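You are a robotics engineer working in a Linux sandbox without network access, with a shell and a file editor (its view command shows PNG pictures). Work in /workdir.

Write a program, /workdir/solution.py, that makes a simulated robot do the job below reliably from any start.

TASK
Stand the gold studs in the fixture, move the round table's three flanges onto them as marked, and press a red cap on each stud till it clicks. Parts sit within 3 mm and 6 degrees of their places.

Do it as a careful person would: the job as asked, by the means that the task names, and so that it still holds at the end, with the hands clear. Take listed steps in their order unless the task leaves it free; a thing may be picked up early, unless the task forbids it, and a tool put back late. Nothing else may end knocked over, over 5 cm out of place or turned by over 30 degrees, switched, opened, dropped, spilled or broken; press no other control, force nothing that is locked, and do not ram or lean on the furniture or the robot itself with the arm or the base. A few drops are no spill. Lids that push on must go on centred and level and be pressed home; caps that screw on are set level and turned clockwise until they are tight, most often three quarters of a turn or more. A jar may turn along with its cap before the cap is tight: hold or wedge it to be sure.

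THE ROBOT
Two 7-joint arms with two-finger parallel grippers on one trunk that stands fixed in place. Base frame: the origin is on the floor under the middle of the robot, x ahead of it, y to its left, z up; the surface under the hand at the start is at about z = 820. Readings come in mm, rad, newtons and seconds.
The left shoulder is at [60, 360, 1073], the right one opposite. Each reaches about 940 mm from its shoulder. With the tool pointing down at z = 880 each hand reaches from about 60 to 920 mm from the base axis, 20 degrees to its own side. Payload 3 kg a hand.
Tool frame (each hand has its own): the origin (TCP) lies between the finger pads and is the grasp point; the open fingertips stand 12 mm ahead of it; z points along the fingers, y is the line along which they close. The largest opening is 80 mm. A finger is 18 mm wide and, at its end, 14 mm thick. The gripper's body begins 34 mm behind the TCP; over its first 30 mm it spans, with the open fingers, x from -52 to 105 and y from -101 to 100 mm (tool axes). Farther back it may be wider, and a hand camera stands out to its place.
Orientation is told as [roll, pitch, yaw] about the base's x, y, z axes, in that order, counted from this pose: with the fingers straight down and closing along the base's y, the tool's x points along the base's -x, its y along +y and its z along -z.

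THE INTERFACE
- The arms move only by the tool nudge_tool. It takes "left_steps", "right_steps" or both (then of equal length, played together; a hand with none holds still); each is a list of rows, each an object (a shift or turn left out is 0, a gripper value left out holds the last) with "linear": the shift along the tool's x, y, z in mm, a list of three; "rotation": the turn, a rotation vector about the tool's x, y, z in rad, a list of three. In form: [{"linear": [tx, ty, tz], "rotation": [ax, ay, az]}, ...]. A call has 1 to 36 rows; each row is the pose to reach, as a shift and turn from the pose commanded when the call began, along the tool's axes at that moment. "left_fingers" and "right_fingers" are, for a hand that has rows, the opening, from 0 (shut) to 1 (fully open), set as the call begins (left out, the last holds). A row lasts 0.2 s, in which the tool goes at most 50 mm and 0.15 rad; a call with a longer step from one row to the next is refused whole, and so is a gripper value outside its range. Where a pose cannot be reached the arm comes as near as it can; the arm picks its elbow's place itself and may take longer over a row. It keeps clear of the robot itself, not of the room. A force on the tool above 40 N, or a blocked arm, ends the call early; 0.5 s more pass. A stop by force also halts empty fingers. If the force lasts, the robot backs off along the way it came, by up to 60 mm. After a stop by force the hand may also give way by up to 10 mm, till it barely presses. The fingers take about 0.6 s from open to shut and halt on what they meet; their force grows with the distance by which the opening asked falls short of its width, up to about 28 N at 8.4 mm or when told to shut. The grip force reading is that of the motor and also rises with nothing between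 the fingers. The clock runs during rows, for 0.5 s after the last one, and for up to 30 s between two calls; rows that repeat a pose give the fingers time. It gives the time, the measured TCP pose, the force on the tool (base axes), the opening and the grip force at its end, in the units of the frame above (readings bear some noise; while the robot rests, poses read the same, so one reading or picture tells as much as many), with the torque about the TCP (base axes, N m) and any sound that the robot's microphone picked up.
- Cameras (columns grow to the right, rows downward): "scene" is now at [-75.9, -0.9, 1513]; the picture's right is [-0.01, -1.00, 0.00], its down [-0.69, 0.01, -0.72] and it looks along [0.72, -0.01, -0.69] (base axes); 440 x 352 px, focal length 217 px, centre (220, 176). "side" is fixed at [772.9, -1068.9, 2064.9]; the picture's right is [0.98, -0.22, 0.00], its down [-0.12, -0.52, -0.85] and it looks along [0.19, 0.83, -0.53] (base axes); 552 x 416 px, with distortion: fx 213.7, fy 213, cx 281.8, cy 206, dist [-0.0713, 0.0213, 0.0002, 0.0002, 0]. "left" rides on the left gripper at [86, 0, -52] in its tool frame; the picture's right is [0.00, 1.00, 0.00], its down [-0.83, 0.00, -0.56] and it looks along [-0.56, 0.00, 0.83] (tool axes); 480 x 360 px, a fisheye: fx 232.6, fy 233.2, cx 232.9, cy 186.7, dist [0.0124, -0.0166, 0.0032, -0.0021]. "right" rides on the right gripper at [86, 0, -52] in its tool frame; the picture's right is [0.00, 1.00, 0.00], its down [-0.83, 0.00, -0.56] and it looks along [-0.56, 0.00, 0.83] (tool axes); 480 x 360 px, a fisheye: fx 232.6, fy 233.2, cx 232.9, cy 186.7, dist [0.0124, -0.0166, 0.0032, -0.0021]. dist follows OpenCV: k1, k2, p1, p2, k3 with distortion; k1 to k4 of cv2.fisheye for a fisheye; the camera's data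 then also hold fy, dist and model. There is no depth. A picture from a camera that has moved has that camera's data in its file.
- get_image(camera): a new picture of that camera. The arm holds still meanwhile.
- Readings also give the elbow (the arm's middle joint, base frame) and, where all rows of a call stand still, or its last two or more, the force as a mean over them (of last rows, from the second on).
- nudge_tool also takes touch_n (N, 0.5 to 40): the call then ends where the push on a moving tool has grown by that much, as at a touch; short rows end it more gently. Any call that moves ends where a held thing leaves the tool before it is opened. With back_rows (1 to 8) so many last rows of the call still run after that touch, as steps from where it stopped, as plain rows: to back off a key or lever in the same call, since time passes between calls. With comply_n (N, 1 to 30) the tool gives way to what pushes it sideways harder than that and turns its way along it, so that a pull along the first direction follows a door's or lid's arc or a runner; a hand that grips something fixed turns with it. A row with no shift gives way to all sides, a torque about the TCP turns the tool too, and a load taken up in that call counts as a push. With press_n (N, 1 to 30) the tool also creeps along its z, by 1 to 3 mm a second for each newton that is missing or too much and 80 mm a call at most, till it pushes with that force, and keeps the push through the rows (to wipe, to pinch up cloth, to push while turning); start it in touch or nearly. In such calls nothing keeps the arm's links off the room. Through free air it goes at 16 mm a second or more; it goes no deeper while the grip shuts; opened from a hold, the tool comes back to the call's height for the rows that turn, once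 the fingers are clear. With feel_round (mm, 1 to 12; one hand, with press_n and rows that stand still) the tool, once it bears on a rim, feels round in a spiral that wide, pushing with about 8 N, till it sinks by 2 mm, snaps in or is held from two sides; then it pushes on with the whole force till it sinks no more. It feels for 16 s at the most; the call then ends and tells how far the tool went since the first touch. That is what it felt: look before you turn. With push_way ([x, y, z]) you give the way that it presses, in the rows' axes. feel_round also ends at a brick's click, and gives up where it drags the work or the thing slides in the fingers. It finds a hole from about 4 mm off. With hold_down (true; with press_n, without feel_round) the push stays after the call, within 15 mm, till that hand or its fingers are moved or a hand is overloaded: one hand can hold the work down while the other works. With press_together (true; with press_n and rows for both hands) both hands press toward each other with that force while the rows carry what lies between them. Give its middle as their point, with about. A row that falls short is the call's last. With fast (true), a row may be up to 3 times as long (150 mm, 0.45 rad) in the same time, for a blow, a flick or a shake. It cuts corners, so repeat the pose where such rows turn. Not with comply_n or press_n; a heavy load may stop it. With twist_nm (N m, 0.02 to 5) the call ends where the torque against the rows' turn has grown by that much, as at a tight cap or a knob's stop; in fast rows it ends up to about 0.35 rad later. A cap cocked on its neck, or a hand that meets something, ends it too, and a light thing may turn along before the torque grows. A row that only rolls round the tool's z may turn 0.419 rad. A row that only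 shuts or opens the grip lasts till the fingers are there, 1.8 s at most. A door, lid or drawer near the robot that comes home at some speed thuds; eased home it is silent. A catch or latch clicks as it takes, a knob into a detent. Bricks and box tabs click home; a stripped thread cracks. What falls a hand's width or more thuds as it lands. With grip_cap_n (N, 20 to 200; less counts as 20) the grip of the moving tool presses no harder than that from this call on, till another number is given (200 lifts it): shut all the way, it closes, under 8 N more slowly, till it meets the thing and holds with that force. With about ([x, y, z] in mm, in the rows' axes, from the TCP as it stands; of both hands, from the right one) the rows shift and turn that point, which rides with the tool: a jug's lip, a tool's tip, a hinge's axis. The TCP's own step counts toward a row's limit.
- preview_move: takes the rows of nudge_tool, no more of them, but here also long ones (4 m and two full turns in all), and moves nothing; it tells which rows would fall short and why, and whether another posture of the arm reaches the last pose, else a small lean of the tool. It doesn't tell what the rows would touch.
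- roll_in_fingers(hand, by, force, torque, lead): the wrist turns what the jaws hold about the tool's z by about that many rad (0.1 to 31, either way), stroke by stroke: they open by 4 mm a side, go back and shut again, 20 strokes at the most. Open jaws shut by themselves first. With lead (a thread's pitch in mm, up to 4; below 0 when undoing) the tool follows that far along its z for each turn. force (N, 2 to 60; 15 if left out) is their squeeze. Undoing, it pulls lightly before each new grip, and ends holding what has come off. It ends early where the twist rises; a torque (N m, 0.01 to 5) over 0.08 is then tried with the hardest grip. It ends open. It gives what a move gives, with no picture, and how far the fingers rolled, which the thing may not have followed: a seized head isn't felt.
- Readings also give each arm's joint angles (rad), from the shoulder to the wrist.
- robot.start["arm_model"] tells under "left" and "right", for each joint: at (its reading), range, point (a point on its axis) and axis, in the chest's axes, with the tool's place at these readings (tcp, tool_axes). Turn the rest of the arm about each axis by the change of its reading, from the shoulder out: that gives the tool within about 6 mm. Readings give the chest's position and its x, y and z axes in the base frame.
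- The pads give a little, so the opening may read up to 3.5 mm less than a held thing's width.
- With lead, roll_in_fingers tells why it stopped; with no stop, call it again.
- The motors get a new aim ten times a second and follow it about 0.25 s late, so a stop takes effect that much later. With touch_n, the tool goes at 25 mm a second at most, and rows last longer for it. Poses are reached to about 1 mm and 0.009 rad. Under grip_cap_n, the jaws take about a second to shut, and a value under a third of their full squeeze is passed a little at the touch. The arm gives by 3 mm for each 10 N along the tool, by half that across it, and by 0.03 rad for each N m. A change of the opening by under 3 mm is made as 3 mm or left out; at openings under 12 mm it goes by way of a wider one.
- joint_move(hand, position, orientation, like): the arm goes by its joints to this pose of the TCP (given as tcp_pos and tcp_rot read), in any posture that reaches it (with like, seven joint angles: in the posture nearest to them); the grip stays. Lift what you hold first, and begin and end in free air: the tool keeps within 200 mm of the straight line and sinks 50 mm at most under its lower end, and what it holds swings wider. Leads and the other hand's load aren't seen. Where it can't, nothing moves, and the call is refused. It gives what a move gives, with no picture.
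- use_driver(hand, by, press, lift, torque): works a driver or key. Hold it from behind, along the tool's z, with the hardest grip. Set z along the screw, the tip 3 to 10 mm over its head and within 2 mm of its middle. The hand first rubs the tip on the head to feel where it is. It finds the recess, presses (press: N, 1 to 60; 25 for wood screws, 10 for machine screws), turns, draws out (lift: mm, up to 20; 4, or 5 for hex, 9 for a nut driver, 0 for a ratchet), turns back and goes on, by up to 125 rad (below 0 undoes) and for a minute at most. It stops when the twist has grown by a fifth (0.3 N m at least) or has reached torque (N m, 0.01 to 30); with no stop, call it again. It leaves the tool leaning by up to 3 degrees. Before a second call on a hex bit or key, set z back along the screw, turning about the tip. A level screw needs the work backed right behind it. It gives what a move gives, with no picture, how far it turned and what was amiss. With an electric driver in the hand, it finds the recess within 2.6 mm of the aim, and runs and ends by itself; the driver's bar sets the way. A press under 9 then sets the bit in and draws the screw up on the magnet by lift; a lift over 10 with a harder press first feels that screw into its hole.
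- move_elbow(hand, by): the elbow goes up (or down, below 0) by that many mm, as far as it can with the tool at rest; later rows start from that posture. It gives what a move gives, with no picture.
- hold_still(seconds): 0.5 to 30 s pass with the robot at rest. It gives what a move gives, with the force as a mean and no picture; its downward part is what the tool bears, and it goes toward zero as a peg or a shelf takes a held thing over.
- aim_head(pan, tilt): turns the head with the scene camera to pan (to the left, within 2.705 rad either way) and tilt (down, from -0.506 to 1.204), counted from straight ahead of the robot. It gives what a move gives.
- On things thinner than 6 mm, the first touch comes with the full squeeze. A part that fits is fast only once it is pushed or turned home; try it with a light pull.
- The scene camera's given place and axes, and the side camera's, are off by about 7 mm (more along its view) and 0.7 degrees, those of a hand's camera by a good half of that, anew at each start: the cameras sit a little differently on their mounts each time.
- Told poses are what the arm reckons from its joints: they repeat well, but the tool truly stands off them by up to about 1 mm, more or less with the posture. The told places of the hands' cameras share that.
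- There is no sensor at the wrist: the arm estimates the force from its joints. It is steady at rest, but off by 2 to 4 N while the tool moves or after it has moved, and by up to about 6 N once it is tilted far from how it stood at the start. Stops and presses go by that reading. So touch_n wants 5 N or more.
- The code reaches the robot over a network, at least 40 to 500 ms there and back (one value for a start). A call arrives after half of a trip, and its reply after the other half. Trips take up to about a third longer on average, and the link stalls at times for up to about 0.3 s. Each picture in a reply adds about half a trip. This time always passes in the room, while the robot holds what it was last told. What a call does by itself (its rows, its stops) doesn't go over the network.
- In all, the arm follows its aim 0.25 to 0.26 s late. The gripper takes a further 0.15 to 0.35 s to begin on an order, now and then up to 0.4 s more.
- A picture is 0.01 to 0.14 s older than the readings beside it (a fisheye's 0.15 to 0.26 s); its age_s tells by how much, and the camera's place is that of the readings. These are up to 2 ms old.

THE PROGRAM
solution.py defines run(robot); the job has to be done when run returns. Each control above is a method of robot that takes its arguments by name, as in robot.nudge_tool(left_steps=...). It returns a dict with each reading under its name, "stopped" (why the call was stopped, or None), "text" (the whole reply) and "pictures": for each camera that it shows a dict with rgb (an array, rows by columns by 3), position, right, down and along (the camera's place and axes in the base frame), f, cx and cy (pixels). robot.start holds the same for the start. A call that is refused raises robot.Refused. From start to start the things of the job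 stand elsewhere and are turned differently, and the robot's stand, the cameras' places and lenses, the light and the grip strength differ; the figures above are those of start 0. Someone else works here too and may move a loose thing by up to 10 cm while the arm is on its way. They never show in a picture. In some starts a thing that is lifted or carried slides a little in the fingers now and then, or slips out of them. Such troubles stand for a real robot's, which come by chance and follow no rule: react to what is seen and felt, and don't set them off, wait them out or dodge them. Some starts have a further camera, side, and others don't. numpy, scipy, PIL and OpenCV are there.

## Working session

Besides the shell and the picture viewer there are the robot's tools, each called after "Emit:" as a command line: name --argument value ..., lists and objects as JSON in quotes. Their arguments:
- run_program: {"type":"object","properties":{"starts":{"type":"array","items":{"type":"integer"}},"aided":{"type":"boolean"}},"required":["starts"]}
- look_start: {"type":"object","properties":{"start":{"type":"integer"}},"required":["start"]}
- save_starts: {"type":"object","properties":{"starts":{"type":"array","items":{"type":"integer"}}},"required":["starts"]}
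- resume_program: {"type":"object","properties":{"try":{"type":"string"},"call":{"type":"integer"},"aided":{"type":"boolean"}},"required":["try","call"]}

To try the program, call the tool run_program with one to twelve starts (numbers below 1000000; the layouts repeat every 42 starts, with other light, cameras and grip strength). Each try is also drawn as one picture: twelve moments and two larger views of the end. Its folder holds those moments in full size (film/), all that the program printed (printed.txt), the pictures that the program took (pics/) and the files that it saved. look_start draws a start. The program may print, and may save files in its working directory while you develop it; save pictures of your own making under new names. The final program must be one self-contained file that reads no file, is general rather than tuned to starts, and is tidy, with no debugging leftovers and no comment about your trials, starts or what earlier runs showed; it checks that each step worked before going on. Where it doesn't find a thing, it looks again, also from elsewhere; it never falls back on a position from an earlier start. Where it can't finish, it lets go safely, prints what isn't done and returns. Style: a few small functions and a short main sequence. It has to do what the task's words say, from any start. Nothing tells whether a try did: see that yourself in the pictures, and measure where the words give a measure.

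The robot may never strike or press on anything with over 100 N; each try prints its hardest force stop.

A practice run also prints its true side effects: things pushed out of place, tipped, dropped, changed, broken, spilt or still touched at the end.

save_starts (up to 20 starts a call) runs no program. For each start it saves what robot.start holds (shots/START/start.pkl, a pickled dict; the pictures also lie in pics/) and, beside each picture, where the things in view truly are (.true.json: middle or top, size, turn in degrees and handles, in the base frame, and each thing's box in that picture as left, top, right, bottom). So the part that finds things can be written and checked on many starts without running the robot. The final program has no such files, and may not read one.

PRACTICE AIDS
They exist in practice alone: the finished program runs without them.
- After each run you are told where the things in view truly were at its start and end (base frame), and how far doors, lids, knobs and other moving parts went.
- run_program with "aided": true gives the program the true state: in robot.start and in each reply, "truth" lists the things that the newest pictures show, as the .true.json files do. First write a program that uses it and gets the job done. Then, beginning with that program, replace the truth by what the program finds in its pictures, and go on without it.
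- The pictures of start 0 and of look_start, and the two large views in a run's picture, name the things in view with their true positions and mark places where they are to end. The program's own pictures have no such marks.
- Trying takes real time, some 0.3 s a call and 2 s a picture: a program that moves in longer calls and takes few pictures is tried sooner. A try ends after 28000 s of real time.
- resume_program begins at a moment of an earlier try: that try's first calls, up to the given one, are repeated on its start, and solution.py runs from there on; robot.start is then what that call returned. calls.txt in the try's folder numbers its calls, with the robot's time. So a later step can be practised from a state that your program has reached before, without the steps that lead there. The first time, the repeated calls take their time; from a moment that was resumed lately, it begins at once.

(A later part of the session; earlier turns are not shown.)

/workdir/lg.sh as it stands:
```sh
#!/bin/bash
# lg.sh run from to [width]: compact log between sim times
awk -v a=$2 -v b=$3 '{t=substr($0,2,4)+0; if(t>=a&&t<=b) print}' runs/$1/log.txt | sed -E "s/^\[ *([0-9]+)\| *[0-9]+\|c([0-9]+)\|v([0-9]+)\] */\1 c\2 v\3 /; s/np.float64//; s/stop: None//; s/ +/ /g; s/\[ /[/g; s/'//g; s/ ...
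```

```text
truly, at the end (base frame, mm): gold stud middle [475.0, 378.0, 851.0], turned 47.0 degrees; gold stud middle [475.0, 253.0, 851.0], turned 130.0 degrees; gold stud middle [476.0, 221.0, 851.0], turned -142.0 degrees; gold stud middle [476.0, 129.0, 851.0], turned 54.0 degrees; gold stud middle [475.0, 346.0, 851.0], turned 35.0 degrees; brass flange middle [475.0, 425.0, 839.0], turned 89.0 degrees; copper flange middle [474.0, 300.0, 839.0], turned 90.0 degrees; blue flange middle [475.0, 175.0, 839.0], turned -90.0 degrees; red thread cap middle [476.0, 129.0, 860.0], turned 106.0 degrees; red thread cap middle [475.0, 253.0, 860.0], turned -135.0 degrees; red thread cap middle [476.0, 221.0, 860.0], turned 15.0 degrees; red thread cap middle [475.0, 378.0, 860.0], turned 4.0 degrees; red thread cap middle [475.0, 346.0, 860.0], turned 15.0 degrees; zinc-plated flange middle [551.0, 622.0, 839.0], turned 171.0 degrees; blackened flange middle [551.0, 622.0, 833.0], turned 81.0 degrees; green tray middle [551.0, 622.0, 840.0], turned -99.0 degrees
truly, parts that move: gauge plunger slides from 0 (shut) to 70 (open) mm: 0 at the start, 0 to 0 on the way, 0 at the end; small round table turns from 0 (shut) to 360 (open) degrees: -0 at the start, -0 to -0 on the way, 0 at the end; round table power switch turns from 0 (shut) to 90 (open) degrees: 0 at the start, 0 to 0 on the way, 0 at the end; round table index button slides from 0 (shut) to 4 (open) mm: -0 at the start, -0 to -0 on the way, -0 at the end; scale tare button slides from 0 (shut) to 4 (open) mm: -0 at the start, -0 to -0 on the way, -0 at the end; first press button slides from 0 (shut) to 4 (open) mm: -0 at the start, -0 to -0 on the way, -0 at the end; reset button slides from 0 (shut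) to 4 (open) mm: -0 at the start, -0 to -0 on the way, -0 at the end; jog button slides from 0 (shut) to 4 (open) mm: -0 at the start, -0 to -0 on the way, -0 at the end
[1570] Done.

start 189: the program ran to its end; ended at 1988 s after 1253 calls; force stops 0; side effects: none; picture: runs/034_start189/film.png
truly, at the start (base frame, mm): gold stud middle [657.0, -268.0, 838.0], turned 92.0 degrees; gold stud middle [683.0, 193.0, 838.0], turned 104.0 degrees; gold stud middle [589.0, 99.0, 838.0], turned 20.0 degrees; gold stud middle [617.0, -271.0, 838.0], turned -174.0 degrees; gold stud middle [534.0, 11.0, 838.0], turned 109.0 degrees; brass flange middle [869.0, 165.0, 894.0], turned 147.0 degrees; copper flange middle [847.0, 354.0, 893.0], turned 1.0 degrees; blue flange middle [692.0, 227.0, 894.0], turned 54.0 degrees; red thread cap middle [737.0, 8.0, 827.0], turned -115.0 degrees; red thread cap middle [582.0, -207.0, 835.0], turned -102.0 degrees; red thread cap middle [691.0, -225.0, 827.0], turned 95.0 degrees; red thread cap middle [561.0, -326.0, 827.0], turned -40.0 degrees; red thread cap middle [636.0, -89.0, 827.0], turned -35.0 degrees; red thread cap middle [532.0, 61.0, 827.0], turned -172.0 degrees; stud middle [699.0, -139.0, 841.0], turned 88.0 degrees; stud middle [711.0, -125.0, 840.0], turned -87.0 degrees
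truly, at the end (base frame, mm): gold stud middle [576.0, 379.0, 851.0], turned 65.0 degrees; gold stud middle [576.0, 129.0, 851.0], turned 171.0 degrees; gold stud middle [576.0, 221.0, 851.0], turned -98.0 degrees; gold stud middle [576.0, 346.0, 851.0], turned 58.0 degrees; brass flange middle [575.0, 425.0, 839.0], turned 90.0 degrees; copper flange middle [576.0, 300.0, 839.0], turned -90.0 degrees; blue flange middle [575.0, 176.0, 839.0], turned -90.0 degrees; red thread cap middle [576.0, 221.0, 860.0], turned 83.0 degrees; red thread cap middle [576.0, 379.0, 860.0], turned -101.0 degrees; red thread cap middle [576.0, 129.0, 860.0], turned -13.0 degrees; red thread cap middle [576.0, 346.0, 860.0], turned -105.0 degrees; red thread cap middle [576.0, 254.0, 860.0], turned 105.0 degrees; zinc-plated flange middle [598.0, 622.0, 839.0], turned 174.0 degrees; blackened flange middle [598.0, 622.0, 833.0], turned 84.0 degrees; green tray middle [598.0, 622.0, 840.0], turned -96.0 degrees; steel flange middle [598.0, 622.0, 827.0], turned -95.0 degrees
truly, parts that move: round table power switch turns from 0 (shut) to 90 (open) degrees: 0 at the start, 0 to 0 on the way, 0 at the end; small round table turns from 0 (shut) to 360 (open) degrees: 0 at the start, 0 to 0 on the way, -0 at the end; round table index button slides from 0 (shut) to 4 (open) mm: -0 at the start, -0 to -0 on the way, -0 at the end; upper bench drawer slides from 0 (shut) to 360 (open) mm: 0 at the start, 0 to 0 on the way, 0 at the end; gauge plunger slides from 0 (shut) to 70 (open) mm: 0 at the start, 0 to 0 on the way, 0 at the end; scale tare button slides from 0 (shut) to 4 (open) mm: -0 at the start, -0 to -0 on the way, -0 at the end; scale power button slides from 0 (shut) to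 4 (open) mm: -0 at the start, -0 to -0 on the way, -0 at the end; scale pan slides from 0 (shut) to 8 (open) mm: -0 at the start, -0 to -0 on the way, -0 at the end
[274] Setback: a cap has slipped out
[301] Setback: a cap is not where it was
[569] Setback: a stud is not where it was
[706] Setback: a cap has slipped out
[763] Setback: a blue has slipped out
[940] Setback: a rake has slipped out
[1089] Setback: a rake has slipped out
[1280] Setback: a stud has slipped out
[1988] Done.

start 199: the program ran to its end; ended at 1900 s after 1247 calls; force stops 0; side effects: none; picture: runs/034_start199/film.png
truly, at the start (base frame, mm): gold stud middle [700.0, 1.0, 827.0], turned -58.0 degrees; gold stud middle [591.0, 124.0, 838.0], turned 0.0 degrees; gold stud middle [614.0, -211.0, 838.0], turned 84.0 degrees; gold stud middle [760.0, 203.0, 838.0], turned 156.0 degrees; gold stud middle [723.0, -260.0, 838.0], turned -163.0 degrees; gold stud middle [591.0, -264.0, 838.0], turned -125.0 degrees; brass flange middle [926.0, 230.0, 894.0], turned 50.0 degrees; copper flange middle [886.0, 447.0, 894.0], turned 81.0 degrees; blue flange middle [749.0, 371.0, 894.0], turned -100.0 degrees; red thread cap middle [780.0, 127.0, 827.0], turned 37.0 degrees; red thread cap middle [691.0, -85.0, 827.0], turned 14.0 degrees; red thread cap middle [740.0, -217.0, 827.0], turned -65.0 degrees; red thread cap middle [634.0, -39.0, 835.0], turned 85.0 degrees; red thread cap middle [715.0, 211.0, 827.0], turned -72.0 degrees; red thread cap middle [615.0, 52.0, 827.0], turned 61.0 degrees; round table index button middle [681.0, 41.0, 865.0], slid to -0.0 (shut 0.0, open 4.0)
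truly, at the end (base frame, mm): gold stud middle [626.0, 396.0, 851.0], turned 163.0 degrees; gold stud middle [626.0, 304.0, 851.0], turned 75.0 degrees; gold stud middle [626.0, 179.0, 851.0], turned 164.0 degrees; gold stud middle [626.0, 271.0, 851.0], turned -103.0 degrees; gold stud middle [625.0, 429.0, 851.0], turned -133.0 degrees; brass flange middle [625.0, 475.0, 839.0], turned -89.0 degrees; copper flange middle [625.0, 350.0, 839.0], turned 90.0 degrees; blue flange middle [625.0, 226.0, 839.0], turned -90.0 degrees; red thread cap middle [626.0, 396.0, 860.0], turned 105.0 degrees; red thread cap middle [626.0, 271.0, 860.0], turned -50.0 degrees; red thread cap middle [626.0, 304.0, 860.0], turned 162.0 degrees; red thread cap middle [626.0, 179.0, 860.0], turned -61.0 degrees; red thread cap middle [625.0, 429.0, 860.0], turned -55.0 degrees; bare studded flange middle [685.0, -615.0, 837.0], turned -99.0 degrees; brass nut middle [768.0, -454.0, 830.0], turned -87.0 degrees
truly, parts that move: round table index button slides from 0 (shut) to 4 (open) mm: -0 at the start, -0 to -0 on the way, -0 at the end; round table power switch turns from 0 (shut) to 90 (open) degrees: 0 at the start, 0 to 0 on the way, 0 at the end; small round table turns from 0 (shut) to 360 (open) degrees: 0 at the start, 0 to 0 on the way, -0 at the end; upper bench drawer slides from 0 (shut) to 360 (open) mm: 0 at the start, 0 to 0 on the way, 0 at the end; scale power button slides from 0 (shut) to 4 (open) mm: -0 at the start, -0 to -0 on the way, -0 at the end; scale pan slides from 0 (shut) to 8 (open) mm: -0 at the start, -0 to -0 on the way, -0 at the end; gauge plunger slides from 0 (shut) to 70 (open) mm: 0 at the start, 0 to 0 on the way, 0 at the end; scale tare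 button slides from 0 (shut) to 4 (open) mm: -0 at the start, -0 to -0 on the way, -0 at the end
[578] Setback: the fingers missed a cap
[640] Setback: a cap has slipped out
[687] Setback: the hand met something on its way to a cap
[912] Setback: a stud has slipped out
[1040] Setback: a stud has slipped out
[1521] Setback: a cap is not where it was
[1900] Done.

start 185: the program ran to its end; ended at 1788 s after 1087 calls; force stops 0; side effects: none; picture: runs/034_start185/film.png
truly, at the start (base frame, mm): gold stud middle [564.0, -101.0, 841.0], turned -57.0 degrees; gold stud middle [485.0, -3.0, 838.0], turned -66.0 degrees; gold stud middle [604.0, -97.0, 838.0], turned -127.0 degrees; gold stud middle [518.0, -56.0, 838.0], turned -42.0 degrees; gold stud middle [671.0, 10.0, 827.0], turned 16.0 degrees; gold stud middle [480.0, 57.0, 838.0], turned 167.0 degrees; brass flange middle [773.0, 113.0, 893.0], turned -97.0 degrees; copper flange middle [725.0, 325.0, 891.0], turned 176.0 degrees; blue flange middle [644.0, 286.0, 894.0], turned -84.0 degrees; red thread cap middle [648.0, 83.0, 827.0], turned 153.0 degrees; red thread cap middle [630.0, -348.0, 827.0], turned -102.0 degrees; red thread cap middle [521.0, -142.0, 835.0], turned 5.0 degrees; red thread cap middle [588.0, -313.0, 827.0], turned -56.0 degrees; red thread cap middle [499.0, -313.0, 827.0], turned 76.0 degrees; red thread cap middle [604.0, -262.0, 827.0], turned -153.0 degrees; small round table middle [765.0, 225.0, 882.0], turned to -0.0 degrees (shut 0.0, open 360.0)
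truly, at the end (base frame, mm): gold stud middle [526.0, 171.0, 851.0], turned 10.0 degrees; gold stud middle [525.0, 330.0, 851.0], turned -10.0 degrees; gold stud middle [526.0, 79.0, 851.0], turned -26.0 degrees; gold stud middle [526.0, 296.0, 851.0], turned 116.0 degrees; brass flange middle [525.0, 376.0, 839.0], turned -90.0 degrees; copper flange middle [525.0, 250.0, 839.0], turned 91.0 degrees; blue flange middle [525.0, 125.0, 839.0], turned -90.0 degrees; red thread cap middle [526.0, 79.0, 860.0], turned 128.0 degrees; red thread cap middle [525.0, 330.0, 860.0], turned -89.0 degrees; red thread cap middle [526.0, 171.0, 860.0], turned 75.0 degrees; red thread cap middle [526.0, 296.0, 860.0], turned 172.0 degrees; red thread cap middle [526.0, 204.0, 860.0], turned -179.0 degrees; zinc-plated flange middle [564.0, 594.0, 839.0], turned -174.0 degrees; blackened flange middle [564.0, 594.0, 833.0], turned 96.0 degrees; green tray middle [564.0, 594.0, 840.0], turned -84.0 degrees; brass nut middle [667.0, -554.0, 830.0], turned -87.0 degrees
truly, parts that move: small round table turns from 0 (shut) to 360 (open) degrees: -0 at the start, -0 to -0 on the way, 0 at the end; round table power switch turns from 0 (shut) to 90 (open) degrees: 0 at the start, 0 to 0 on the way, 0 at the end; round table index button slides from 0 (shut) to 4 (open) mm: -0 at the start, -0 to -0 on the way, -0 at the end; gauge plunger slides from 0 (shut) to 70 (open) mm: 0 at the start, 0 to 0 on the way, 0 at the end; scale tare button slides from 0 (shut) to 4 (open) mm: -0 at the start, -0 to -0 on the way, -0 at the end; scale power button slides from 0 (shut) to 4 (open) mm: -0 at the start, -0 to -0 on the way, -0 at the end; first press button slides from 0 (shut)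 to 4 (open) mm: -0 at the start, -0 to -0 on the way, -0 at the end; arbor press ram slides from 0 (shut) to 42 (open) mm: 0 at the start, 0 to 0 on the way, 0 at the end
[637] Setback: a stud has slipped out
[1011] Setback: a stud has slipped out
[1051] Setback: a stud has slipped out
[1274] Setback: a blue has slipped out
[1435] Setback: a copper has slipped out
[1787] Done.

start 192: the program ran to its end; ended at 1844 s after 1002 calls; force stops 0; side effects: none; picture: runs/034_start192/film.png
truly, at the start (base frame, mm): gold stud middle [632.0, 157.0, 838.0], turned 2.0 degrees; gold stud middle [672.0, 8.0, 827.0], turned 151.0 degrees; gold stud middle [603.0, -336.0, 838.0], turned -75.0 degrees; gold stud middle [561.0, -313.0, 838.0], turned -3.0 degrees; gold stud middle [485.0, -394.0, 838.0], turned 25.0 degrees; gold stud middle [552.0, -262.0, 843.0], turned -90.0 degrees; brass flange middle [803.0, 90.0, 894.0], turned 0.0 degrees; copper flange middle [828.0, 335.0, 893.0], turned 50.0 degrees; blue flange middle [654.0, 260.0, 894.0], turned -172.0 degrees; red thread cap middle [501.0, -39.0, 827.0], turned 102.0 degrees; red thread cap middle [538.0, -359.0, 827.0], turned -57.0 degrees; red thread cap middle [539.0, -101.0, 834.0], turned 104.0 degrees; red thread cap middle [646.0, -286.0, 827.0], turned 21.0 degrees; red thread cap middle [500.0, 16.0, 827.0], turned -77.0 degrees; red thread cap middle [468.0, -118.0, 827.0], turned 4.0 degrees; gauge plunger middle [853.0, -365.0, 1027.0], slid to 0.0 (shut 0.0, open 70.0)
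truly, at the end (base frame, mm): gold stud middle [526.0, 79.0, 851.0], turned 19.0 degrees; gold stud middle [525.0, 329.0, 851.0], turned -44.0 degrees; gold stud middle [525.0, 295.0, 851.0], turned 0.0 degrees; gold stud middle [525.0, 204.0, 851.0], turned -30.0 degrees; brass flange middle [525.0, 375.0, 839.0], turned -90.0 degrees; copper flange middle [525.0, 250.0, 839.0], turned -89.0 degrees; blue flange middle [525.0, 126.0, 839.0], turned 90.0 degrees; red thread cap middle [525.0, 171.0, 860.0], turned -18.0 degrees; red thread cap middle [525.0, 421.0, 860.0], turned 135.0 degrees; red thread cap middle [525.0, 204.0, 860.0], turned -15.0 degrees; red thread cap middle [525.0, 329.0, 860.0], turned 14.0 degrees; red thread cap middle [526.0, 79.0, 860.0], turned 136.0 degrees; red thread cap middle [525.0, 295.0, 860.0], turned -75.0 degrees; zinc-plated flange middle [537.0, 575.0, 839.0], turned 174.0 degrees; blackened flange middle [537.0, 575.0, 833.0], turned 84.0 degrees; green tray middle [537.0, 575.0, 840.0], turned -96.0 degrees
truly, parts that move: gauge plunger slides from 0 (shut) to 70 (open) mm: 0 at the start, 0 to 0 on the way, 0 at the end; round table power switch turns from 0 (shut) to 90 (open) degrees: 0 at the start, 0 to 0 on the way, 0 at the end; small round table turns from 0 (shut) to 360 (open) degrees: 0 at the start, 0 to 0 on the way, 0 at the end; round table index button slides from 0 (shut) to 4 (open) mm: -0 at the start, -0 to -0 on the way, -0 at the end; scale tare button slides from 0 (shut) to 4 (open) mm: -0 at the start, -0 to -0 on the way, -0 at the end; scale power button slides from 0 (shut) to 4 (open) mm: -0 at the start, -0 to -0 on the way, -0 at the end; upper bench drawer slides from 0 (shut) to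 360 (open) mm: 0 at the start, 0 to 0 on the way, 0 at the end; scale pan slides from 0 (shut) to 8 (open) mm: -0 at the start, -0 to -0 on the way, -0 at the end
[1844] Done.

start 184: the program ran to its end; ended at 2131 s after 1281 calls; force stops 2, the hardest at 54 N; side effects: none; picture: runs/034_start184/film.png
truly, at the start (base frame, mm): gold stud middle [581.0, -8.0, 838.0], turned -24.0 degrees; gold stud middle [652.0, -154.0, 843.0], turned -90.0 degrees; gold stud middle [695.0, -275.0, 838.0], turned 80.0 degrees; gold stud middle [736.0, 148.0, 838.0], turned -164.0 degrees; gold stud middle [672.0, -363.0, 838.0], turned -106.0 degrees; gold stud middle [769.0, -55.0, 838.0], turned -153.0 degrees; brass flange middle [785.0, 90.0, 893.0], turned -35.0 degrees; copper flange middle [853.0, 309.0, 893.0], turned -63.0 degrees; blue flange middle [737.0, 225.0, 891.0], turned -90.0 degrees; red thread cap middle [645.0, -321.0, 827.0], turned -160.0 degrees; red thread cap middle [537.0, 110.0, 827.0], turned 156.0 degrees; red thread cap middle [590.0, -316.0, 827.0], turned 62.0 degrees; red thread cap middle [694.0, -174.0, 827.0], turned 51.0 degrees; red thread cap middle [730.0, -356.0, 827.0], turned -76.0 degrees; round table power switch middle [681.0, 2.0, 872.0], turned to 0.0 degrees (shut 0.0, open 90.0); round table index button middle [681.0, -59.0, 865.0], slid to -0.0 (shut 0.0, open 4.0)
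truly, at the end (base frame, mm): gold stud middle [626.0, 296.0, 851.0], turned -23.0 degrees; gold stud middle [626.0, 79.0, 851.0], turned -44.0 degrees; gold stud middle [626.0, 329.0, 851.0], turned 108.0 degrees; gold stud middle [626.0, 171.0, 851.0], turned -127.0 degrees; brass flange middle [625.0, 375.0, 839.0], turned 90.0 degrees; copper flange middle [626.0, 251.0, 839.0], turned 91.0 degrees; blue flange middle [625.0, 125.0, 839.0], turned 90.0 degrees; red thread cap middle [626.0, 204.0, 860.0], turned 61.0 degrees; red thread cap middle [626.0, 79.0, 860.0], turned 165.0 degrees; red thread cap middle [626.0, 329.0, 860.0], turned -165.0 degrees; red thread cap middle [626.0, 171.0, 860.0], turned -2.0 degrees; red thread cap middle [626.0, 296.0, 860.0], turned -165.0 degrees; zinc-plated flange middle [690.0, 592.0, 839.0], turned 179.0 degrees; blackened flange middle [690.0, 592.0, 833.0], turned 89.0 degrees; green tray middle [690.0, 592.0, 840.0], turned -91.0 degrees
truly, parts that move: round table power switch turns from 0 (shut) to 90 (open) degrees: 0 at the start, 0 to 0 on the way, 0 at the end; round table index button slides from 0 (shut) to 4 (open) mm: -0 at the start, -0 to -0 on the way, -0 at the end; small round table turns from 0 (shut) to 360 (open) degrees: 0 at the start, 0 to 0 on the way, -0 at the end; upper bench drawer slides from 0 (shut) to 360 (open) mm: 0 at the start, 0 to 0 on the way, 0 at the end; scale power button slides from 0 (shut) to 4 (open) mm: -0 at the start, -0 to -0 on the way, -0 at the end; scale tare button slides from 0 (shut) to 4 (open) mm: -0 at the start, -0 to -0 on the way, -0 at the end; scale pan slides from 0 (shut) to 8 (open) mm: -0 at the start, -0 to -0 on the way, -0 at the end;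 first press button slides from 0 (shut) to 4 (open) mm: -0 at the start, -0 to -0 on the way, -0 at the end
[898] Setback: a cap is not where it was
[1029] Setback: a cap is out of reach
[1068] Setback: a cap is out of reach
[1215] Setback: a cap has slipped out
[1350] Setback: a rake was not made out
[1443] Setback: a stud is not where it was
[2131] Done.

start 183: the program ran to its end; ended at 1436 s after 944 calls; force stops 0; side effects: none; picture: runs/034_start183/film.png
truly, at the start (base frame, mm): gold stud middle [627.0, -152.0, 838.0], turned 105.0 degrees; gold stud middle [774.0, -24.0, 838.0], turned 175.0 degrees; gold stud middle [682.0, -269.0, 838.0], turned 85.0 degrees; gold stud middle [630.0, -500.0, 838.0], turned 40.0 degrees; gold stud middle [720.0, -357.0, 838.0], turned 93.0 degrees; gold stud middle [625.0, -68.0, 838.0], turned 146.0 degrees; brass flange middle [882.0, 34.0, 893.0], turned -104.0 degrees; copper flange middle [886.0, 273.0, 894.0], turned 175.0 degrees; blue flange middle [737.0, 125.0, 891.0], turned -90.0 degrees; red thread cap middle [593.0, -449.0, 827.0], turned -122.0 degrees; red thread cap middle [650.0, -254.0, 834.0], turned 77.0 degrees; red thread cap middle [673.0, -444.0, 827.0], turned -43.0 degrees; red thread cap middle [654.0, -330.0, 834.0], turned -149.0 degrees; red thread cap middle [590.0, -203.0, 831.0], turned 77.0 degrees; red thread cap middle [578.0, -375.0, 827.0], turned -149.0 degrees; round table power switch middle [681.0, -98.0, 872.0], turned to 0.0 degrees (shut 0.0, open 90.0)
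truly, at the end (base frame, mm): gold stud middle [626.0, -21.0, 851.0], turned -177.0 degrees; gold stud middle [626.0, 196.0, 851.0], turned 24.0 degrees; gold stud middle [626.0, 229.0, 851.0], turned 94.0 degrees; brass flange middle [626.0, 275.0, 839.0], turned -91.0 degrees; copper flange middle [626.0, 151.0, 839.0], turned 91.0 degrees; blue flange middle [625.0, 25.0, 839.0], turned 90.0 degrees; red thread cap middle [626.0, 321.0, 860.0], turned -165.0 degrees; red thread cap middle [626.0, 71.0, 860.0], turned 29.0 degrees; red thread cap middle [626.0, 229.0, 860.0], turned 16.0 degrees; red thread cap middle [626.0, 104.0, 860.0], turned 119.0 degrees; red thread cap middle [626.0, -21.0, 860.0], turned 45.0 degrees; red thread cap middle [626.0, 196.0, 860.0], turned -74.0 degrees; zinc-plated flange middle [727.0, 490.0, 839.0], turned 174.0 degrees; blackened flange middle [727.0, 490.0, 833.0], turned 84.0 degrees; green tray middle [727.0, 490.0, 840.0], turned -96.0 degrees; steel flange middle [727.0, 490.0, 827.0], turned -95.0 degrees
truly, parts that move: round table power switch turns from 0 (shut) to 90 (open) degrees: 0 at the start, 0 to 0 on the way, 0 at the end; small round table turns from 0 (shut) to 360 (open) degrees: 0 at the start, 0 to 0 on the way, 0 at the end; round table index button slides from 0 (shut) to 4 (open) mm: -0 at the start, -0 to -0 on the way, -0 at the end; gauge plunger slides from 0 (shut) to 70 (open) mm: 0 at the start, 0 to 0 on the way, 0 at the end; upper bench drawer slides from 0 (shut) to 360 (open) mm: 0 at the start, 0 to 0 on the way, 0 at the end; lower bench drawer slides from 0 (shut) to 360 (open) mm: 0 at the start, 0 to 0 on the way, 0 at the end; scale pan slides from 0 (shut) to 8 (open)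 mm: -0 at the start, -0 to -0 on the way, -0 at the end; scale power button slides from 0 (shut) to 4 (open) mm: -0 at the start, -0 to -0 on the way, -0 at the end
[990] Setback: a copper has slipped out
[1435] Done.

start 209: the program ran to its end; ended at 2378 s after 1515 calls; force stops 0; side effects: none; picture: runs/034_start209/film.png
truly, at the start (base frame, mm): gold stud middle [723.0, -42.0, 838.0], turned -170.0 degrees; gold stud middle [649.0, -299.0, 838.0], turned -6.0 degrees; gold stud middle [646.0, -256.0, 838.0], turned 120.0 degrees; gold stud middle [691.0, -226.0, 838.0], turned -36.0 degrees; gold stud middle [633.0, -207.0, 838.0], turned -58.0 degrees; brass flange middle [868.0, 154.0, 894.0], turned -128.0 degrees; copper flange middle [875.0, 384.0, 893.0], turned 88.0 degrees; blue flange middle [668.0, 246.0, 894.0], turned 88.0 degrees; red thread cap middle [670.0, 177.0, 827.0], turned 58.0 degrees; red thread cap middle [603.0, 124.0, 831.0], turned 180.0 degrees; red thread cap middle [535.0, 242.0, 831.0], turned -133.0 degrees; red thread cap middle [526.0, -136.0, 827.0], turned -174.0 degrees; red thread cap middle [559.0, -267.0, 827.0], turned -138.0 degrees; red thread cap middle [557.0, 74.0, 827.0], turned 15.0 degrees; round table index button middle [631.0, -9.0, 865.0], slid to -0.0 (shut 0.0, open 4.0); round table power switch middle [631.0, 52.0, 872.0], turned to 0.0 degrees (shut 0.0, open 90.0)
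truly, at the end (base frame, mm): gold stud middle [576.0, 254.0, 851.0], turned -94.0 degrees; gold stud middle [575.0, 379.0, 851.0], turned -8.0 degrees; gold stud middle [576.0, 129.0, 851.0], turned 104.0 degrees; gold stud middle [576.0, 346.0, 851.0], turned -18.0 degrees; brass flange middle [575.0, 425.0, 839.0], turned -90.0 degrees; copper flange middle [575.0, 300.0, 839.0], turned 90.0 degrees; blue flange middle [575.0, 176.0, 839.0], turned -91.0 degrees; red thread cap middle [576.0, 346.0, 860.0], turned 105.0 degrees; red thread cap middle [576.0, 254.0, 860.0], turned -154.0 degrees; red thread cap middle [576.0, 129.0, 860.0], turned -135.0 degrees; red thread cap middle [576.0, 221.0, 860.0], turned 30.0 degrees; red thread cap middle [575.0, 379.0, 860.0], turned 103.0 degrees; zinc-plated flange middle [652.0, 648.0, 839.0], turned -177.0 degrees; blackened flange middle [652.0, 648.0, 833.0], turned 93.0 degrees; bare studded flange middle [635.0, -665.0, 837.0], turned -98.0 degrees; green tray middle [652.0, 648.0, 840.0], turned -87.0 degrees
truly, parts that move: round table index button slides from 0 (shut) to 4 (open) mm: -0 at the start, -0 to -0 on the way, -0 at the end; round table power switch turns from 0 (shut) to 90 (open) degrees: 0 at the start, 0 to 0.7 on the way, -0 at the end; small round table turns from 0 (shut) to 360 (open) degrees: -0 at the start, -0 to -0 on the way, -0 at the end; scale pan slides from 0 (shut) to 8 (open) mm: -0 at the start, -0 to -0 on the way, -0 at the end; scale tare button slides from 0 (shut) to 4 (open) mm: -0 at the start, -0 to -0 on the way, -0 at the end; gauge plunger slides from 0 (shut) to 70 (open) mm: 0 at the start, 0 to 0 on the way, 0 at the end; upper bench drawer slides from 0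 (shut) to 360 (open) mm: 0 at the start, 0 to 0 on the way, 0 at the end; lower bench drawer slides from 0 (shut) to 360 (open) mm: 0 at the start, 0 to 0 on the way, 0 at the end
[149] Setback: a cap is not where it was
[460] Setback: a cap has slipped out
[1211] Setback: a stud has slipped out
[1606] Setback: a cap was out of the left hand's reach
[1746] Setback: a cap was out of the left hand's reach
[1800] Setback: a cap has slipped out
[1921] Setback: the fingers missed a cap
[2094] Setback: a cap does not go over its stud; it may be upside down
[2377] Done.

start 206: the program ran to its end; ended at 2584 s after 1504 calls; force stops 0; side effects: none; picture: runs/034_start206/film.png
truly, at the start (base frame, mm): gold stud middle [794.0, 236.0, 838.0], turned 78.0 degrees; gold stud middle [669.0, 72.0, 838.0], turned -56.0 degrees; gold stud middle [638.0, 29.0, 838.0], turned 122.0 degrees; gold stud middle [756.0, -273.0, 838.0], turned -32.0 degrees; gold stud middle [780.0, -232.0, 838.0], turned 63.0 degrees; gold stud middle [633.0, 146.0, 838.0], turned 159.0 degrees; brass flange middle [929.0, 185.0, 893.0], turned 175.0 degrees; copper flange middle [924.0, 412.0, 894.0], turned 83.0 degrees; blue flange middle [787.0, 325.0, 891.0], turned -90.0 degrees; red thread cap middle [748.0, -5.0, 827.0], turned 59.0 degrees; red thread cap middle [653.0, -264.0, 827.0], turned 160.0 degrees; red thread cap middle [777.0, -192.0, 827.0], turned 79.0 degrees; red thread cap middle [685.0, -213.0, 827.0], turned 56.0 degrees; red thread cap middle [642.0, -209.0, 827.0], turned 85.0 degrees; round table power switch middle [731.0, 102.0, 872.0], turned to 0.0 degrees (shut 0.0, open 90.0); round table index button middle [731.0, 41.0, 865.0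], slid to -0.0 (shut 0.0, open 4.0)
truly, at the end (base frame, mm): gold stud middle [676.0, 179.0, 851.0], turned 84.0 degrees; gold stud middle [675.0, 303.0, 851.0], turned 5.0 degrees; gold stud middle [676.0, 396.0, 851.0], turned 122.0 degrees; gold stud middle [676.0, 428.0, 851.0], turned 97.0 degrees; gold stud middle [676.0, 271.0, 851.0], turned -141.0 degrees; brass flange middle [676.0, 475.0, 839.0], turned 89.0 degrees; copper flange middle [675.0, 350.0, 839.0], turned 90.0 degrees; blue flange middle [675.0, 226.0, 839.0], turned -90.0 degrees; red thread cap middle [675.0, 303.0, 860.0], turned 165.0 degrees; red thread cap middle [676.0, 271.0, 860.0], turned 108.0 degrees; red thread cap middle [676.0, 396.0, 860.0], turned 15.0 degrees; red thread cap middle [676.0, 428.0, 860.0], turned -12.0 degrees; red thread cap middle [676.0, 179.0, 860.0], turned 165.0 degrees; bare studded flange middle [735.0, -614.0, 837.0], turned -97.0 degrees
truly, parts that move: round table power switch turns from 0 (shut) to 90 (open) degrees: 0 at the start, 0 to 0 on the way, 0 at the end; round table index button slides from 0 (shut) to 4 (open) mm: -0 at the start, -0 to -0 on the way, -0 at the end; small round table turns from 0 (shut) to 360 (open) degrees: 0 at the start, 0 to 0 on the way, 0 at the end; upper bench drawer slides from 0 (shut) to 360 (open) mm: 0 at the start, 0 to 0 on the way, 0 at the end; gauge plunger slides from 0 (shut) to 70 (open) mm: 0 at the start, 0 to 0 on the way, 0 at the end; arbor press ram slides from 0 (shut) to 42 (open) mm: 0 at the start, 0 to 0 on the way, 0 at the end; lower bench drawer slides from 0 (shut) to 360 (open) mm: 0 at the start, 0 to 0 on the way, 0 at the end; first press button slides from 0 (shut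) to 4 (open) mm: -0 at the start, -0 to -0 on the way, -0 at the end
[2362] Setback: a cap does not go over its stud; it may be upside down
[2583] Done.
```

```bash
cd /workdir; grep -E "^\[[^]]*\] ?(###|seat_stud|lay_fl|cap_stud|tidy|shove|roll|rake_out|return_rake|fetch_rake|recover|inspect)" runs/034_start182/log.txt | sed -E "s/^\[ *([0-9]+)\| *[0-9]+\|c([0-9]+)\|v([0-9]+)\] */\1 c\2 v\3 /; s/ +/ /g; s/\[ /[/g" | cut -c1-100 | awk '{k=$1; if(k!=p) print; p=k}' | tail -75
```

```text
1913 c1283 v200 tidy cap[-200.6 -153.8 827. 3.4 -90. ] 2.4 
1921 c1289 v201 tidy cap[-197.7 -149.5 827. -10.8 -90. ] 2.4 
1929 c1295 v202 tidy cap[-200.7 -153.6 827. 3.5 -90. ] 2.4 
1937 c1301 v203 tidy cap[-196.9 -149.1 827. -11.5 -90. ] 2.4 
1948 c1307 v204 tidy cap[-203.3 -151.5 827. -1.8 -90. ] 2.4 
1958 c1313 v205 tidy cap[-198.2 -149.6 827. -10.8 -90. ] 2.4 
1966 c1319 v206 tidy cap[-200.5 -153.6 827. 2. -90. ] 2.4 
1974 c1325 v207 tidy cap[-197.9 -149.6 827. -10. -90. ] 2.4 
1982 c1331 v208 tidy cap[-200.3 -153.8 827. 3.6 -90. ] 2.4 
1990 c1337 v209 tidy cap[-198.4 -149.3 827. -9.8 -90. ] 2.4 
1999 c1343 v210 tidy cap[-200.3 -153.8 827. 3.6 -90. ] 2.4 
2007 c1349 v211 tidy cap[-198.8 -149.3 827. -12.1 -90. ] 2.4 
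2015 c1355 v212 tidy cap[-200.3 -153.6 827. 3.6 -90. ] 2.4 
2023 c1361 v213 tidy cap[-197.7 -149.3 827. -8.4 -90. ] 2.4 
2032 c1367 v214 tidy cap[-200.3 -153.4 827. 0.7 -90. ] 2.4 
2040 c1373 v215 tidy cap[-197.8 -149.7 827. -10.6 -90. ] 2.4 
2048 c1379 v216 tidy cap[-200.5 -153.4 827. 3. -90. ] 2.4 
2056 c1385 v217 tidy cap[-197.9 -149.3 827. -11.2 -90. ] 2.4 
2067 c1392 v218 shove cap[-203.5 -150.8 827. -4.4 -90. ] 20 
2076 c1398 v219 tidy cap[-200.5 -153.6 827. 3.8 -90. ] 2.4 
2084 c1404 v220 tidy cap[-199. -149.5 827. -9.6 -90. ] 2.4 
2092 c1410 v221 tidy cap[-200.5 -153.6 827. 3.8 -90. ] 2.4 
2101 c1416 v222 tidy cap[-198.2 -149.3 827. -11.9 -90. ] 2.4 
2109 c1422 v223 tidy cap[-200.3 -153.8 827. 1.6 -90. ] 2.4 
2117 c1428 v224 tidy cap[-199. -149.5 827. -10.4 -90. ] 2.4 
2126 c1434 v225 tidy cap[-200.5 -153.6 827. 1.6 -90. ] 2.4 
2134 c1440 v226 tidy cap[-198.2 -149.1 827. -10.4 -90. ] 2.4 
2142 c1446 v227 tidy cap[-200.8 -153.6 827. 3. -90. ] 2.4 
2151 c1452 v228 tidy cap[-198.8 -149.1 827. -12.7 -90. ] 2.4 
2159 c1458 v229 tidy cap[-200.4 -153.8 827. 3.7 -90. ] 2.4 
2167 c1464 v230 tidy cap[-198. -149.6 827. -9.8 -90. ] 2.4 
2176 c1470 v231 tidy cap[-200.4 -153.6 827. 2.9 -90. ] 2.4 
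2184 c1476 v232 tidy cap[-198. -149.4 827. -9.1 -90. ] 2.4 
2192 c1482 v233 tidy cap[-200.1 -153.9 827. 2.9 -90. ] 2.4 
2200 c1488 v234 tidy cap[-198. -149.6 827. -9.1 -90. ] 2.4 
2209 c1494 v235 tidy cap[-200.3 -153.7 827. 5. -90. ] 2.4 
2216 c1500 v236 tidy cap[-197.8 -149.4 827. -10.7 -90. ] 2.4 
2225 c1506 v237 tidy cap[-200.4 -153.7 827. 3.5 -90. ] 2.4 
2233 c1512 v238 tidy cap[-198. -149.6 827. -9.2 -90. ] 2.4 
2241 c1518 v239 tidy cap[-200.4 -153.3 827. 3.5 -90. ] 2.4 
2249 c1524 v240 tidy cap[-198.2 -149.6 827. -8.5 -90. ] 2.4 
2257 c1530 v241 tidy cap[-200.4 -153.5 827. 1.2 -90. ] 2.4 
2264 c1536 v242 tidy cap[-197.3 -149.2 827. -12.2 -90. ] 2.4 
2272 c1542 v243 tidy cap[-200.3 -153.7 827. 2. -90. ] 2.4 
2280 c1548 v244 tidy cap[-199.5 -149.2 827. -10. -90. ] 2.4 
2289 c1554 v245 tidy cap[-200.4 -153.7 827. 3.5 -90. ] 2.4 
2296 c1560 v246 tidy cap[-198. -149.2 827. -10. -90. ] 2.4 
2304 c1566 v247 tidy cap[-200.1 -153.7 827. 2. -90. ] 2.4 
2312 c1572 v248 tidy cap[-198. -149.6 827. -10.7 -90. ] 2.4 
2323 c1579 v249 shove cap[-203.6 -150.9 827. -5.4 -90. ] 20 
2331 c1585 v250 tidy cap[-200.3 -153.3 827. 2.2 -90. ] 2.4 
2339 c1591 v251 tidy cap[-198.6 -149.4 827. -12. -90. ] 2.4 
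2348 c1597 v252 tidy cap[-200.1 -153.3 827. 2.3 -90. ] 2.4 
2356 c1603 v253 tidy cap[-198.8 -149.6 827. -11.3 -90. ] 2.4 
2364 c1609 v254 tidy cap[-200.6 -153.5 827. 3.7 -90. ] 2.4 
2372 c1615 v255 tidy cap[-198. -149.4 827. -9.7 -90. ] 2.4 
2381 c1621 v256 tidy cap[-200. -153.9 827. 3. -90. ] 2.4 
2389 c1627 v257 tidy cap[-198. -149.4 827. -10.4 -90. ] 2.4 
2398 c1633 v258 tidy cap[-200.3 -153.7 827. 3. -90. ] 2.4 
2406 c1639 v259 tidy cap[-197.3 -149.2 827. -12. -90. ] 2.4 
2414 c1645 v260 tidy cap[-200.3 -153.7 827. 3.7 -90. ] 2.4 
2423 c1651 v261 tidy cap[-197.8 -149.2 827. -11.3 -90. ] 2.4 
2443 c1667 v263 ### Setback: the hand met something on its way to a cap
2451 c1677 v265 tidy cap[-201. -150.3 831.3 -2.3 -84.3] 2.4 
2493 c1705 v269 tidy cap[-384.6 181.1 827. 120.4 -90. ] 2.4 
2532 c1728 v272 tidy cap[-339.2 138. 827. 359. -90. ] 2.4 
2562 c1745 v274 return_rake 
2594 c1767 v277 seat_stud stud[-430.1 -277.8 838.5 90.3 0. ] 
2626 c1786 v279 seat_stud stud[-429.7 -148.1 838.5 -60.6 0. ] 
2650 c1802 v281 seat_stud stud[-429.7 -105. 838.5 -59.9 0. ] 
2673 c1819 v283 seat_stud stud[-429.4 -60.5 838.5 0.2 0. ] 
2696 c1835 v285 seat_stud stud[-385.3 -171.2 838.5 60. 0. ] 
2720 c1852 v287 seat_stud stud[-385.4 -301.7 838.5 90. 0. ] 
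2744 c1868 v289 inspect 
2777 c1895 v295 ### Not done: 1 brass flange not in place, 1 copper flange not in place, 1 blue flan
```

```bash
cd /workdir && ./lg.sh 034_start182 1913 1930 170; ./lg.sh 034_start182 2420 2470 170; grep -E "^\[[^]]*\] ?(###|seat_stud|lay_fl|cap_stud|tidy|shove|roll|rake_out|return_rake|fetch_rake|recover|inspect)" runs/034_start182/log.txt | sed -E "s/^\[ *([0-9]+)\| *[0-9]+\|c([0-9]+)\|v([0-9]+)\] */\1 c\2 v\3 /; s/ +/ /g; s/\[ /[/g" | cut -c1-80 | awk '{k=$1; if(k!=p && k<1500) print; p=k}' | tail -32
```

```text
1913 c1283 v200 confirm cap[-200.6 -153.8 827. 3.4 -90. ] sup 1.00 0.85 err [0. -3. -3.] tyaw -109.0 tilt 105
1913 c1283 v200 tidy cap[-200.6 -153.8 827. 3.4 -90. ] 2.4 
1913 c1283 v200 tidy cap[-200.6 -153.8 827. 3.4 -90. ] 1.4 
1913 c1283 v200 shove cap[-200.6 -153.8 827. 3.4 -90. ] 20 
1919 c1286 v200 nudge l {f: 1.0} @ [-237.1 -212.4 930.4] F [-0.2 -1.1 1.8] w 80.0 
1921 c1289 v201 confirm cap[-197.7 -149.5 827. -10.8 -90. ] sup 0.65 0.84 err [3. 1.3 -3. ] tyaw -109.0 tilt 105
1921 c1289 v201 tidy cap[-197.7 -149.5 827. -10.8 -90. ] 2.4 
1921 c1289 v201 tidy cap[-197.7 -149.5 827. -10.8 -90. ] 1.4 
1921 c1289 v201 shove cap[-197.7 -149.5 827. -10.8 -90. ] 20 
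1927 c1292 v201 nudge l {f: 1.0} @ [-245.8 -157.3 927.1] F [1. 0.1 0.9] w 80.0 
1929 c1295 v202 confirm cap[-200.7 -153.6 827. 3.5 -90. ] sup 1.00 0.84 err [-0. -2.8 -3. ] tyaw -109.0 tilt 105
1929 c1295 v202 tidy cap[-200.7 -153.6 827. 3.5 -90. ] 2.4 
1929 c1295 v202 tidy cap[-200.7 -153.6 827. 3.5 -90. ] 1.4 
1929 c1295 v202 shove cap[-200.7 -153.6 827. 3.5 -90. ] 20 
2420 c1648 v260 nudge l {f: 1.0} @ [-237. -212.5 929.5] F [1.6 0.5 0.1] w 80.0 
2423 c1651 v261 confirm cap[-197.8 -149.2 827. -11.3 -90. ] sup 0.65 0.86 err [2.9 1.5 -3. ] tyaw -109.0 tilt 105
2423 c1651 v261 tidy cap[-197.8 -149.2 827. -11.3 -90. ] 2.4 
2423 c1651 v261 tidy cap[-197.8 -149.2 827. -11.3 -90. ] 1.4 
2431 c1655 v261 nudge l {f: (0.3)} @ [-196.9 -148.8 925.5] F [-0.3 -0.5 1.4] w 24.2 
2433 c1658 v262 confirm cap[-203.6 -151.1 827. -3. -90. ] sup 1.00 0.86 err [-3. -0.3 -3. ] tyaw -109.0 tilt 105
2435 c1661 v262 nudge l {f: (0.25)} @ [-197.5 -150.6 925.3] F [0.5 0. 0.8] w 20.3 
2437 c1664 v263 confirm cap[-203.6 -150.7 827. -5.3 -90. ] sup 1.00 0.85 err [-3. 0. -3.] tyaw -109.0 tilt 105
2437 c1664 v263 grasp left cap[-203.6 -150.7 827. -5.3 -90. ] [617. -76.5 838.6 -183. 17. 0. ] 14.0 
2440 c1665 v263 nudge l {touch_n: 7} @ [-198. -151.4 847.5] F [0.3 -0.3 0.7] w 20.3 stop: stopped in row 11 (left hand): the force on the tool changed by as muc 
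2442 c1666 v263 nudge l {touch_n: 7} @ [-198.5 -151.9 847.7] F [-1.6 -0.3 1.1] w 20.3 stop: stopped in row 3 (left hand): the force on the tool changed by as much 
2443 c1667 v263 ### Setback: the hand met something on its way to a cap
2443 c1667 v263 recover 
2445 c1669 v263 look_round [611. -76.3 840. ] 
2451 c1677 v265 review 2 lacking [] brass[17.4 -84.3 893.8 43.2 0. ] copper[12.5 85.6 894. 94.2 0. ] blue[-138.5 18.3 894. 139.5 0. ] rake[-342.7 -82.8 823. 117.1 0. ] ca
2451 c1677 v265 tidy cap[-201. -150.3 831.3 -2.3 -84.3] 2.4 
2457 c1680 v265 nudge l {f: (0.27)} @ [-203.4 -150. 927. ] F [0.1 -1.3 1.6] w 20.3 
2459 c1683 v266 confirm cap[-204.5 -150.7 831.3 -6.8 -84.3] sup 0.70 0.97 err [-3.9 0. 1.3] tyaw -109.0 tilt 105
2468 c1689 v267 confirm cap[-200.6 -150.9 831.3 -5.4 -84.3] sup 1.00 0.93 err [0. -0.1 1.3] tyaw -109.0 tilt 105
1238 c802 v120 tidy cap[-200.4 -153.6 827. 0.4 -90. ] 2.4 
1246 c808 v121 tidy cap[-198.1 -149.1 827. -13.9 -90. ] 2.4 
1254 c814 v122 tidy cap[-200.4 -153.8 827. 4.8 -90. ] 2.4 
1262 c820 v123 tidy cap[-197.2 -149.3 827. -10.2 -90. ] 2.4 
1273 c826 v124 tidy cap[-203.3 -151.6 827. -2.8 -90. ] 2.4 
1282 c832 v125 tidy cap[-200.2 -153.5 827. 1.1 -90. ] 2.4 
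1290 c838 v126 tidy cap[-198.1 -149.5 827. -11.6 -90. ] 2.4 
1298 c844 v127 tidy cap[-200.5 -153.6 827. 3.4 -90. ] 2.4 
1307 c850 v128 tidy cap[-198.5 -149.1 827. -11.6 -90. ] 2.4 
1315 c856 v129 tidy cap[-200.7 -153.6 827. 3.4 -90. ] 2.4 
1324 c862 v130 tidy cap[-197.9 -149.1 827. -10.9 -90. ] 2.4 
1332 c868 v131 tidy cap[-200.3 -153.8 827. 1.9 -90. ] 2.4 
1341 c874 v132 tidy cap[-198.1 -149.3 827. -13.1 -90. ] 2.4 
1349 c880 v133 tidy cap[-200.3 -153.6 827. 3.4 -90. ] 2.4 
1357 c886 v134 tidy cap[-198.4 -149.3 827. -12.5 -90. ] 2.4 
1365 c892 v135 tidy cap[-200.3 -153.6 827. 4.1 -90. ] 2.4 
1374 c898 v136 tidy cap[-197.9 -149.5 827. -9.5 -90. ] 2.4 
1382 c904 v137 tidy cap[-200.7 -153.6 827. 1.8 -90. ] 2.4 
1390 c910 v138 tidy cap[-198.1 -149.5 827. -8.8 -90. ] 2.4 
1399 c916 v139 tidy cap[-200.3 -153.8 827. 4. -90. ] 2.4 
1407 c922 v140 tidy cap[-198.1 -149.1 827. -13.2 -90. ] 2.4 
1416 c928 v141 tidy cap[-200.3 -153.5 827. 4.1 -90. ] 2.4 
1424 c934 v142 tidy cap[-198.1 -149.7 827. -7.9 -90. ] 2.4 
1432 c940 v143 tidy cap[-200.1 -153.8 827. 3.4 -90. ] 2.4 
1440 c946 v144 tidy cap[-197.7 -149.1 827. -10.2 -90. ] 2.4 
1449 c952 v145 tidy cap[-200.3 -153.5 827. 1.8 -90. ] 2.4 
1457 c958 v146 tidy cap[-198.2 -149.4 827. -10.2 -90. ] 2.4 
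1465 c964 v147 tidy cap[-200.5 -153.5 827. 3.2 -90. ] 2.4 
1473 c970 v148 tidy cap[-198.8 -149.4 827. -10.2 -90. ] 2.4 
1482 c976 v149 tidy cap[-200.6 -153.9 827. 3.4 -90. ] 2.4 
1490 c982 v150 tidy cap[-198. -149.7 827. -10.1 -90. ] 2.4 
1498 c988 v151 tidy cap[-200.5 -153.5 827. 0.5 -90. ] 2.4 
```

```bash
cd /workdir && cat t_show.py t_pt.py
```

```text
# t_show.py run n,n,.. [kind] : crops of views with true outlines
from ol import *
import sys

def tparts(v):
    out=[]
    for t in v.truth or []:
        k=KIND.get(t['name'])
        if not k: continue
        ce=np.array(t['centre'],float)
        if k in FLANGES: pose=pose_at(ce,t['yaw'])
        elif k=='rake': pose=pose_at([*ce[:2],ce[2]-14],t['yaw'])
        elif t['tilt']<45: pose=pose_at(ce,0)
        elif k=='cap': pose=pose_at(ce,t['yaw']-90,-t['tilt'])
        else: pose=pose_at(ce,t['yaw']+90,-97)
        out.append(Part(k,pose))
    return out
if __name__=='__main__':
    run=sys.argv[1]; ims=[]
    crop=tuple(map(int,sys.argv[3].split(','))) if len(sys.argv)>3 else (140,90,330,300)
    s=float(sys.argv[4]) if len(sys.argv)>4 else 2
    for n in sys.argv[2].split(','):
        v=loadview(f'runs/{run}/view{int(n):03d}.pkl')
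        ims.append(dots(v,[],s,crop,n))
    sheet(ims,int(sys.argv[5]) if len(sys.argv)>5 else 4)
# t_pt.py run x,y,z [half px] : crops of the nearest views round a station point
from t_show import *
import sys
run=sys.argv[1]; P=np.array(list(map(float,sys.argv[2].split(','))))
h=int(sys.argv[3]) if len(sys.argv)>3 else 50
cx=np.array(C[str(start_of(run)%42)] if isinstance(C,dict) else C[start_of(run)%42]); S=Station(np.r_[cx[:2],0],0); Q=S.point(*P)
L=[]
for f in sorted(glob.glob(f'runs/{run}/view*.pkl'))[16:]:
    v=loadview(f)
    if norm(v.eye-Q)>300: continue
    v.furnish(S.prisms())
    if np.isfinite(v.sample('light',Q[None]))[0] and all(unit(v.eye-Q)@unit(w.eye-Q)<0.98 for w in L): L.append(v)
L=sorted(L,key=lambda v:norm(v.eye-Q))[:8]; ims=[]
for v in L:
    u,w=v.project(Q).astype(int); u=np.clip(u,h,480-h); w=np.clip(w,h,360-h)
    ims.append(dots(v,[(Q[None],(0,0,255))],360/(2*h),(u-h,w-h,u+h,w+h),v.name[-7:-4]+' %s'%S.local(v.eye).astype(int)))
sheet(ims,4)
```

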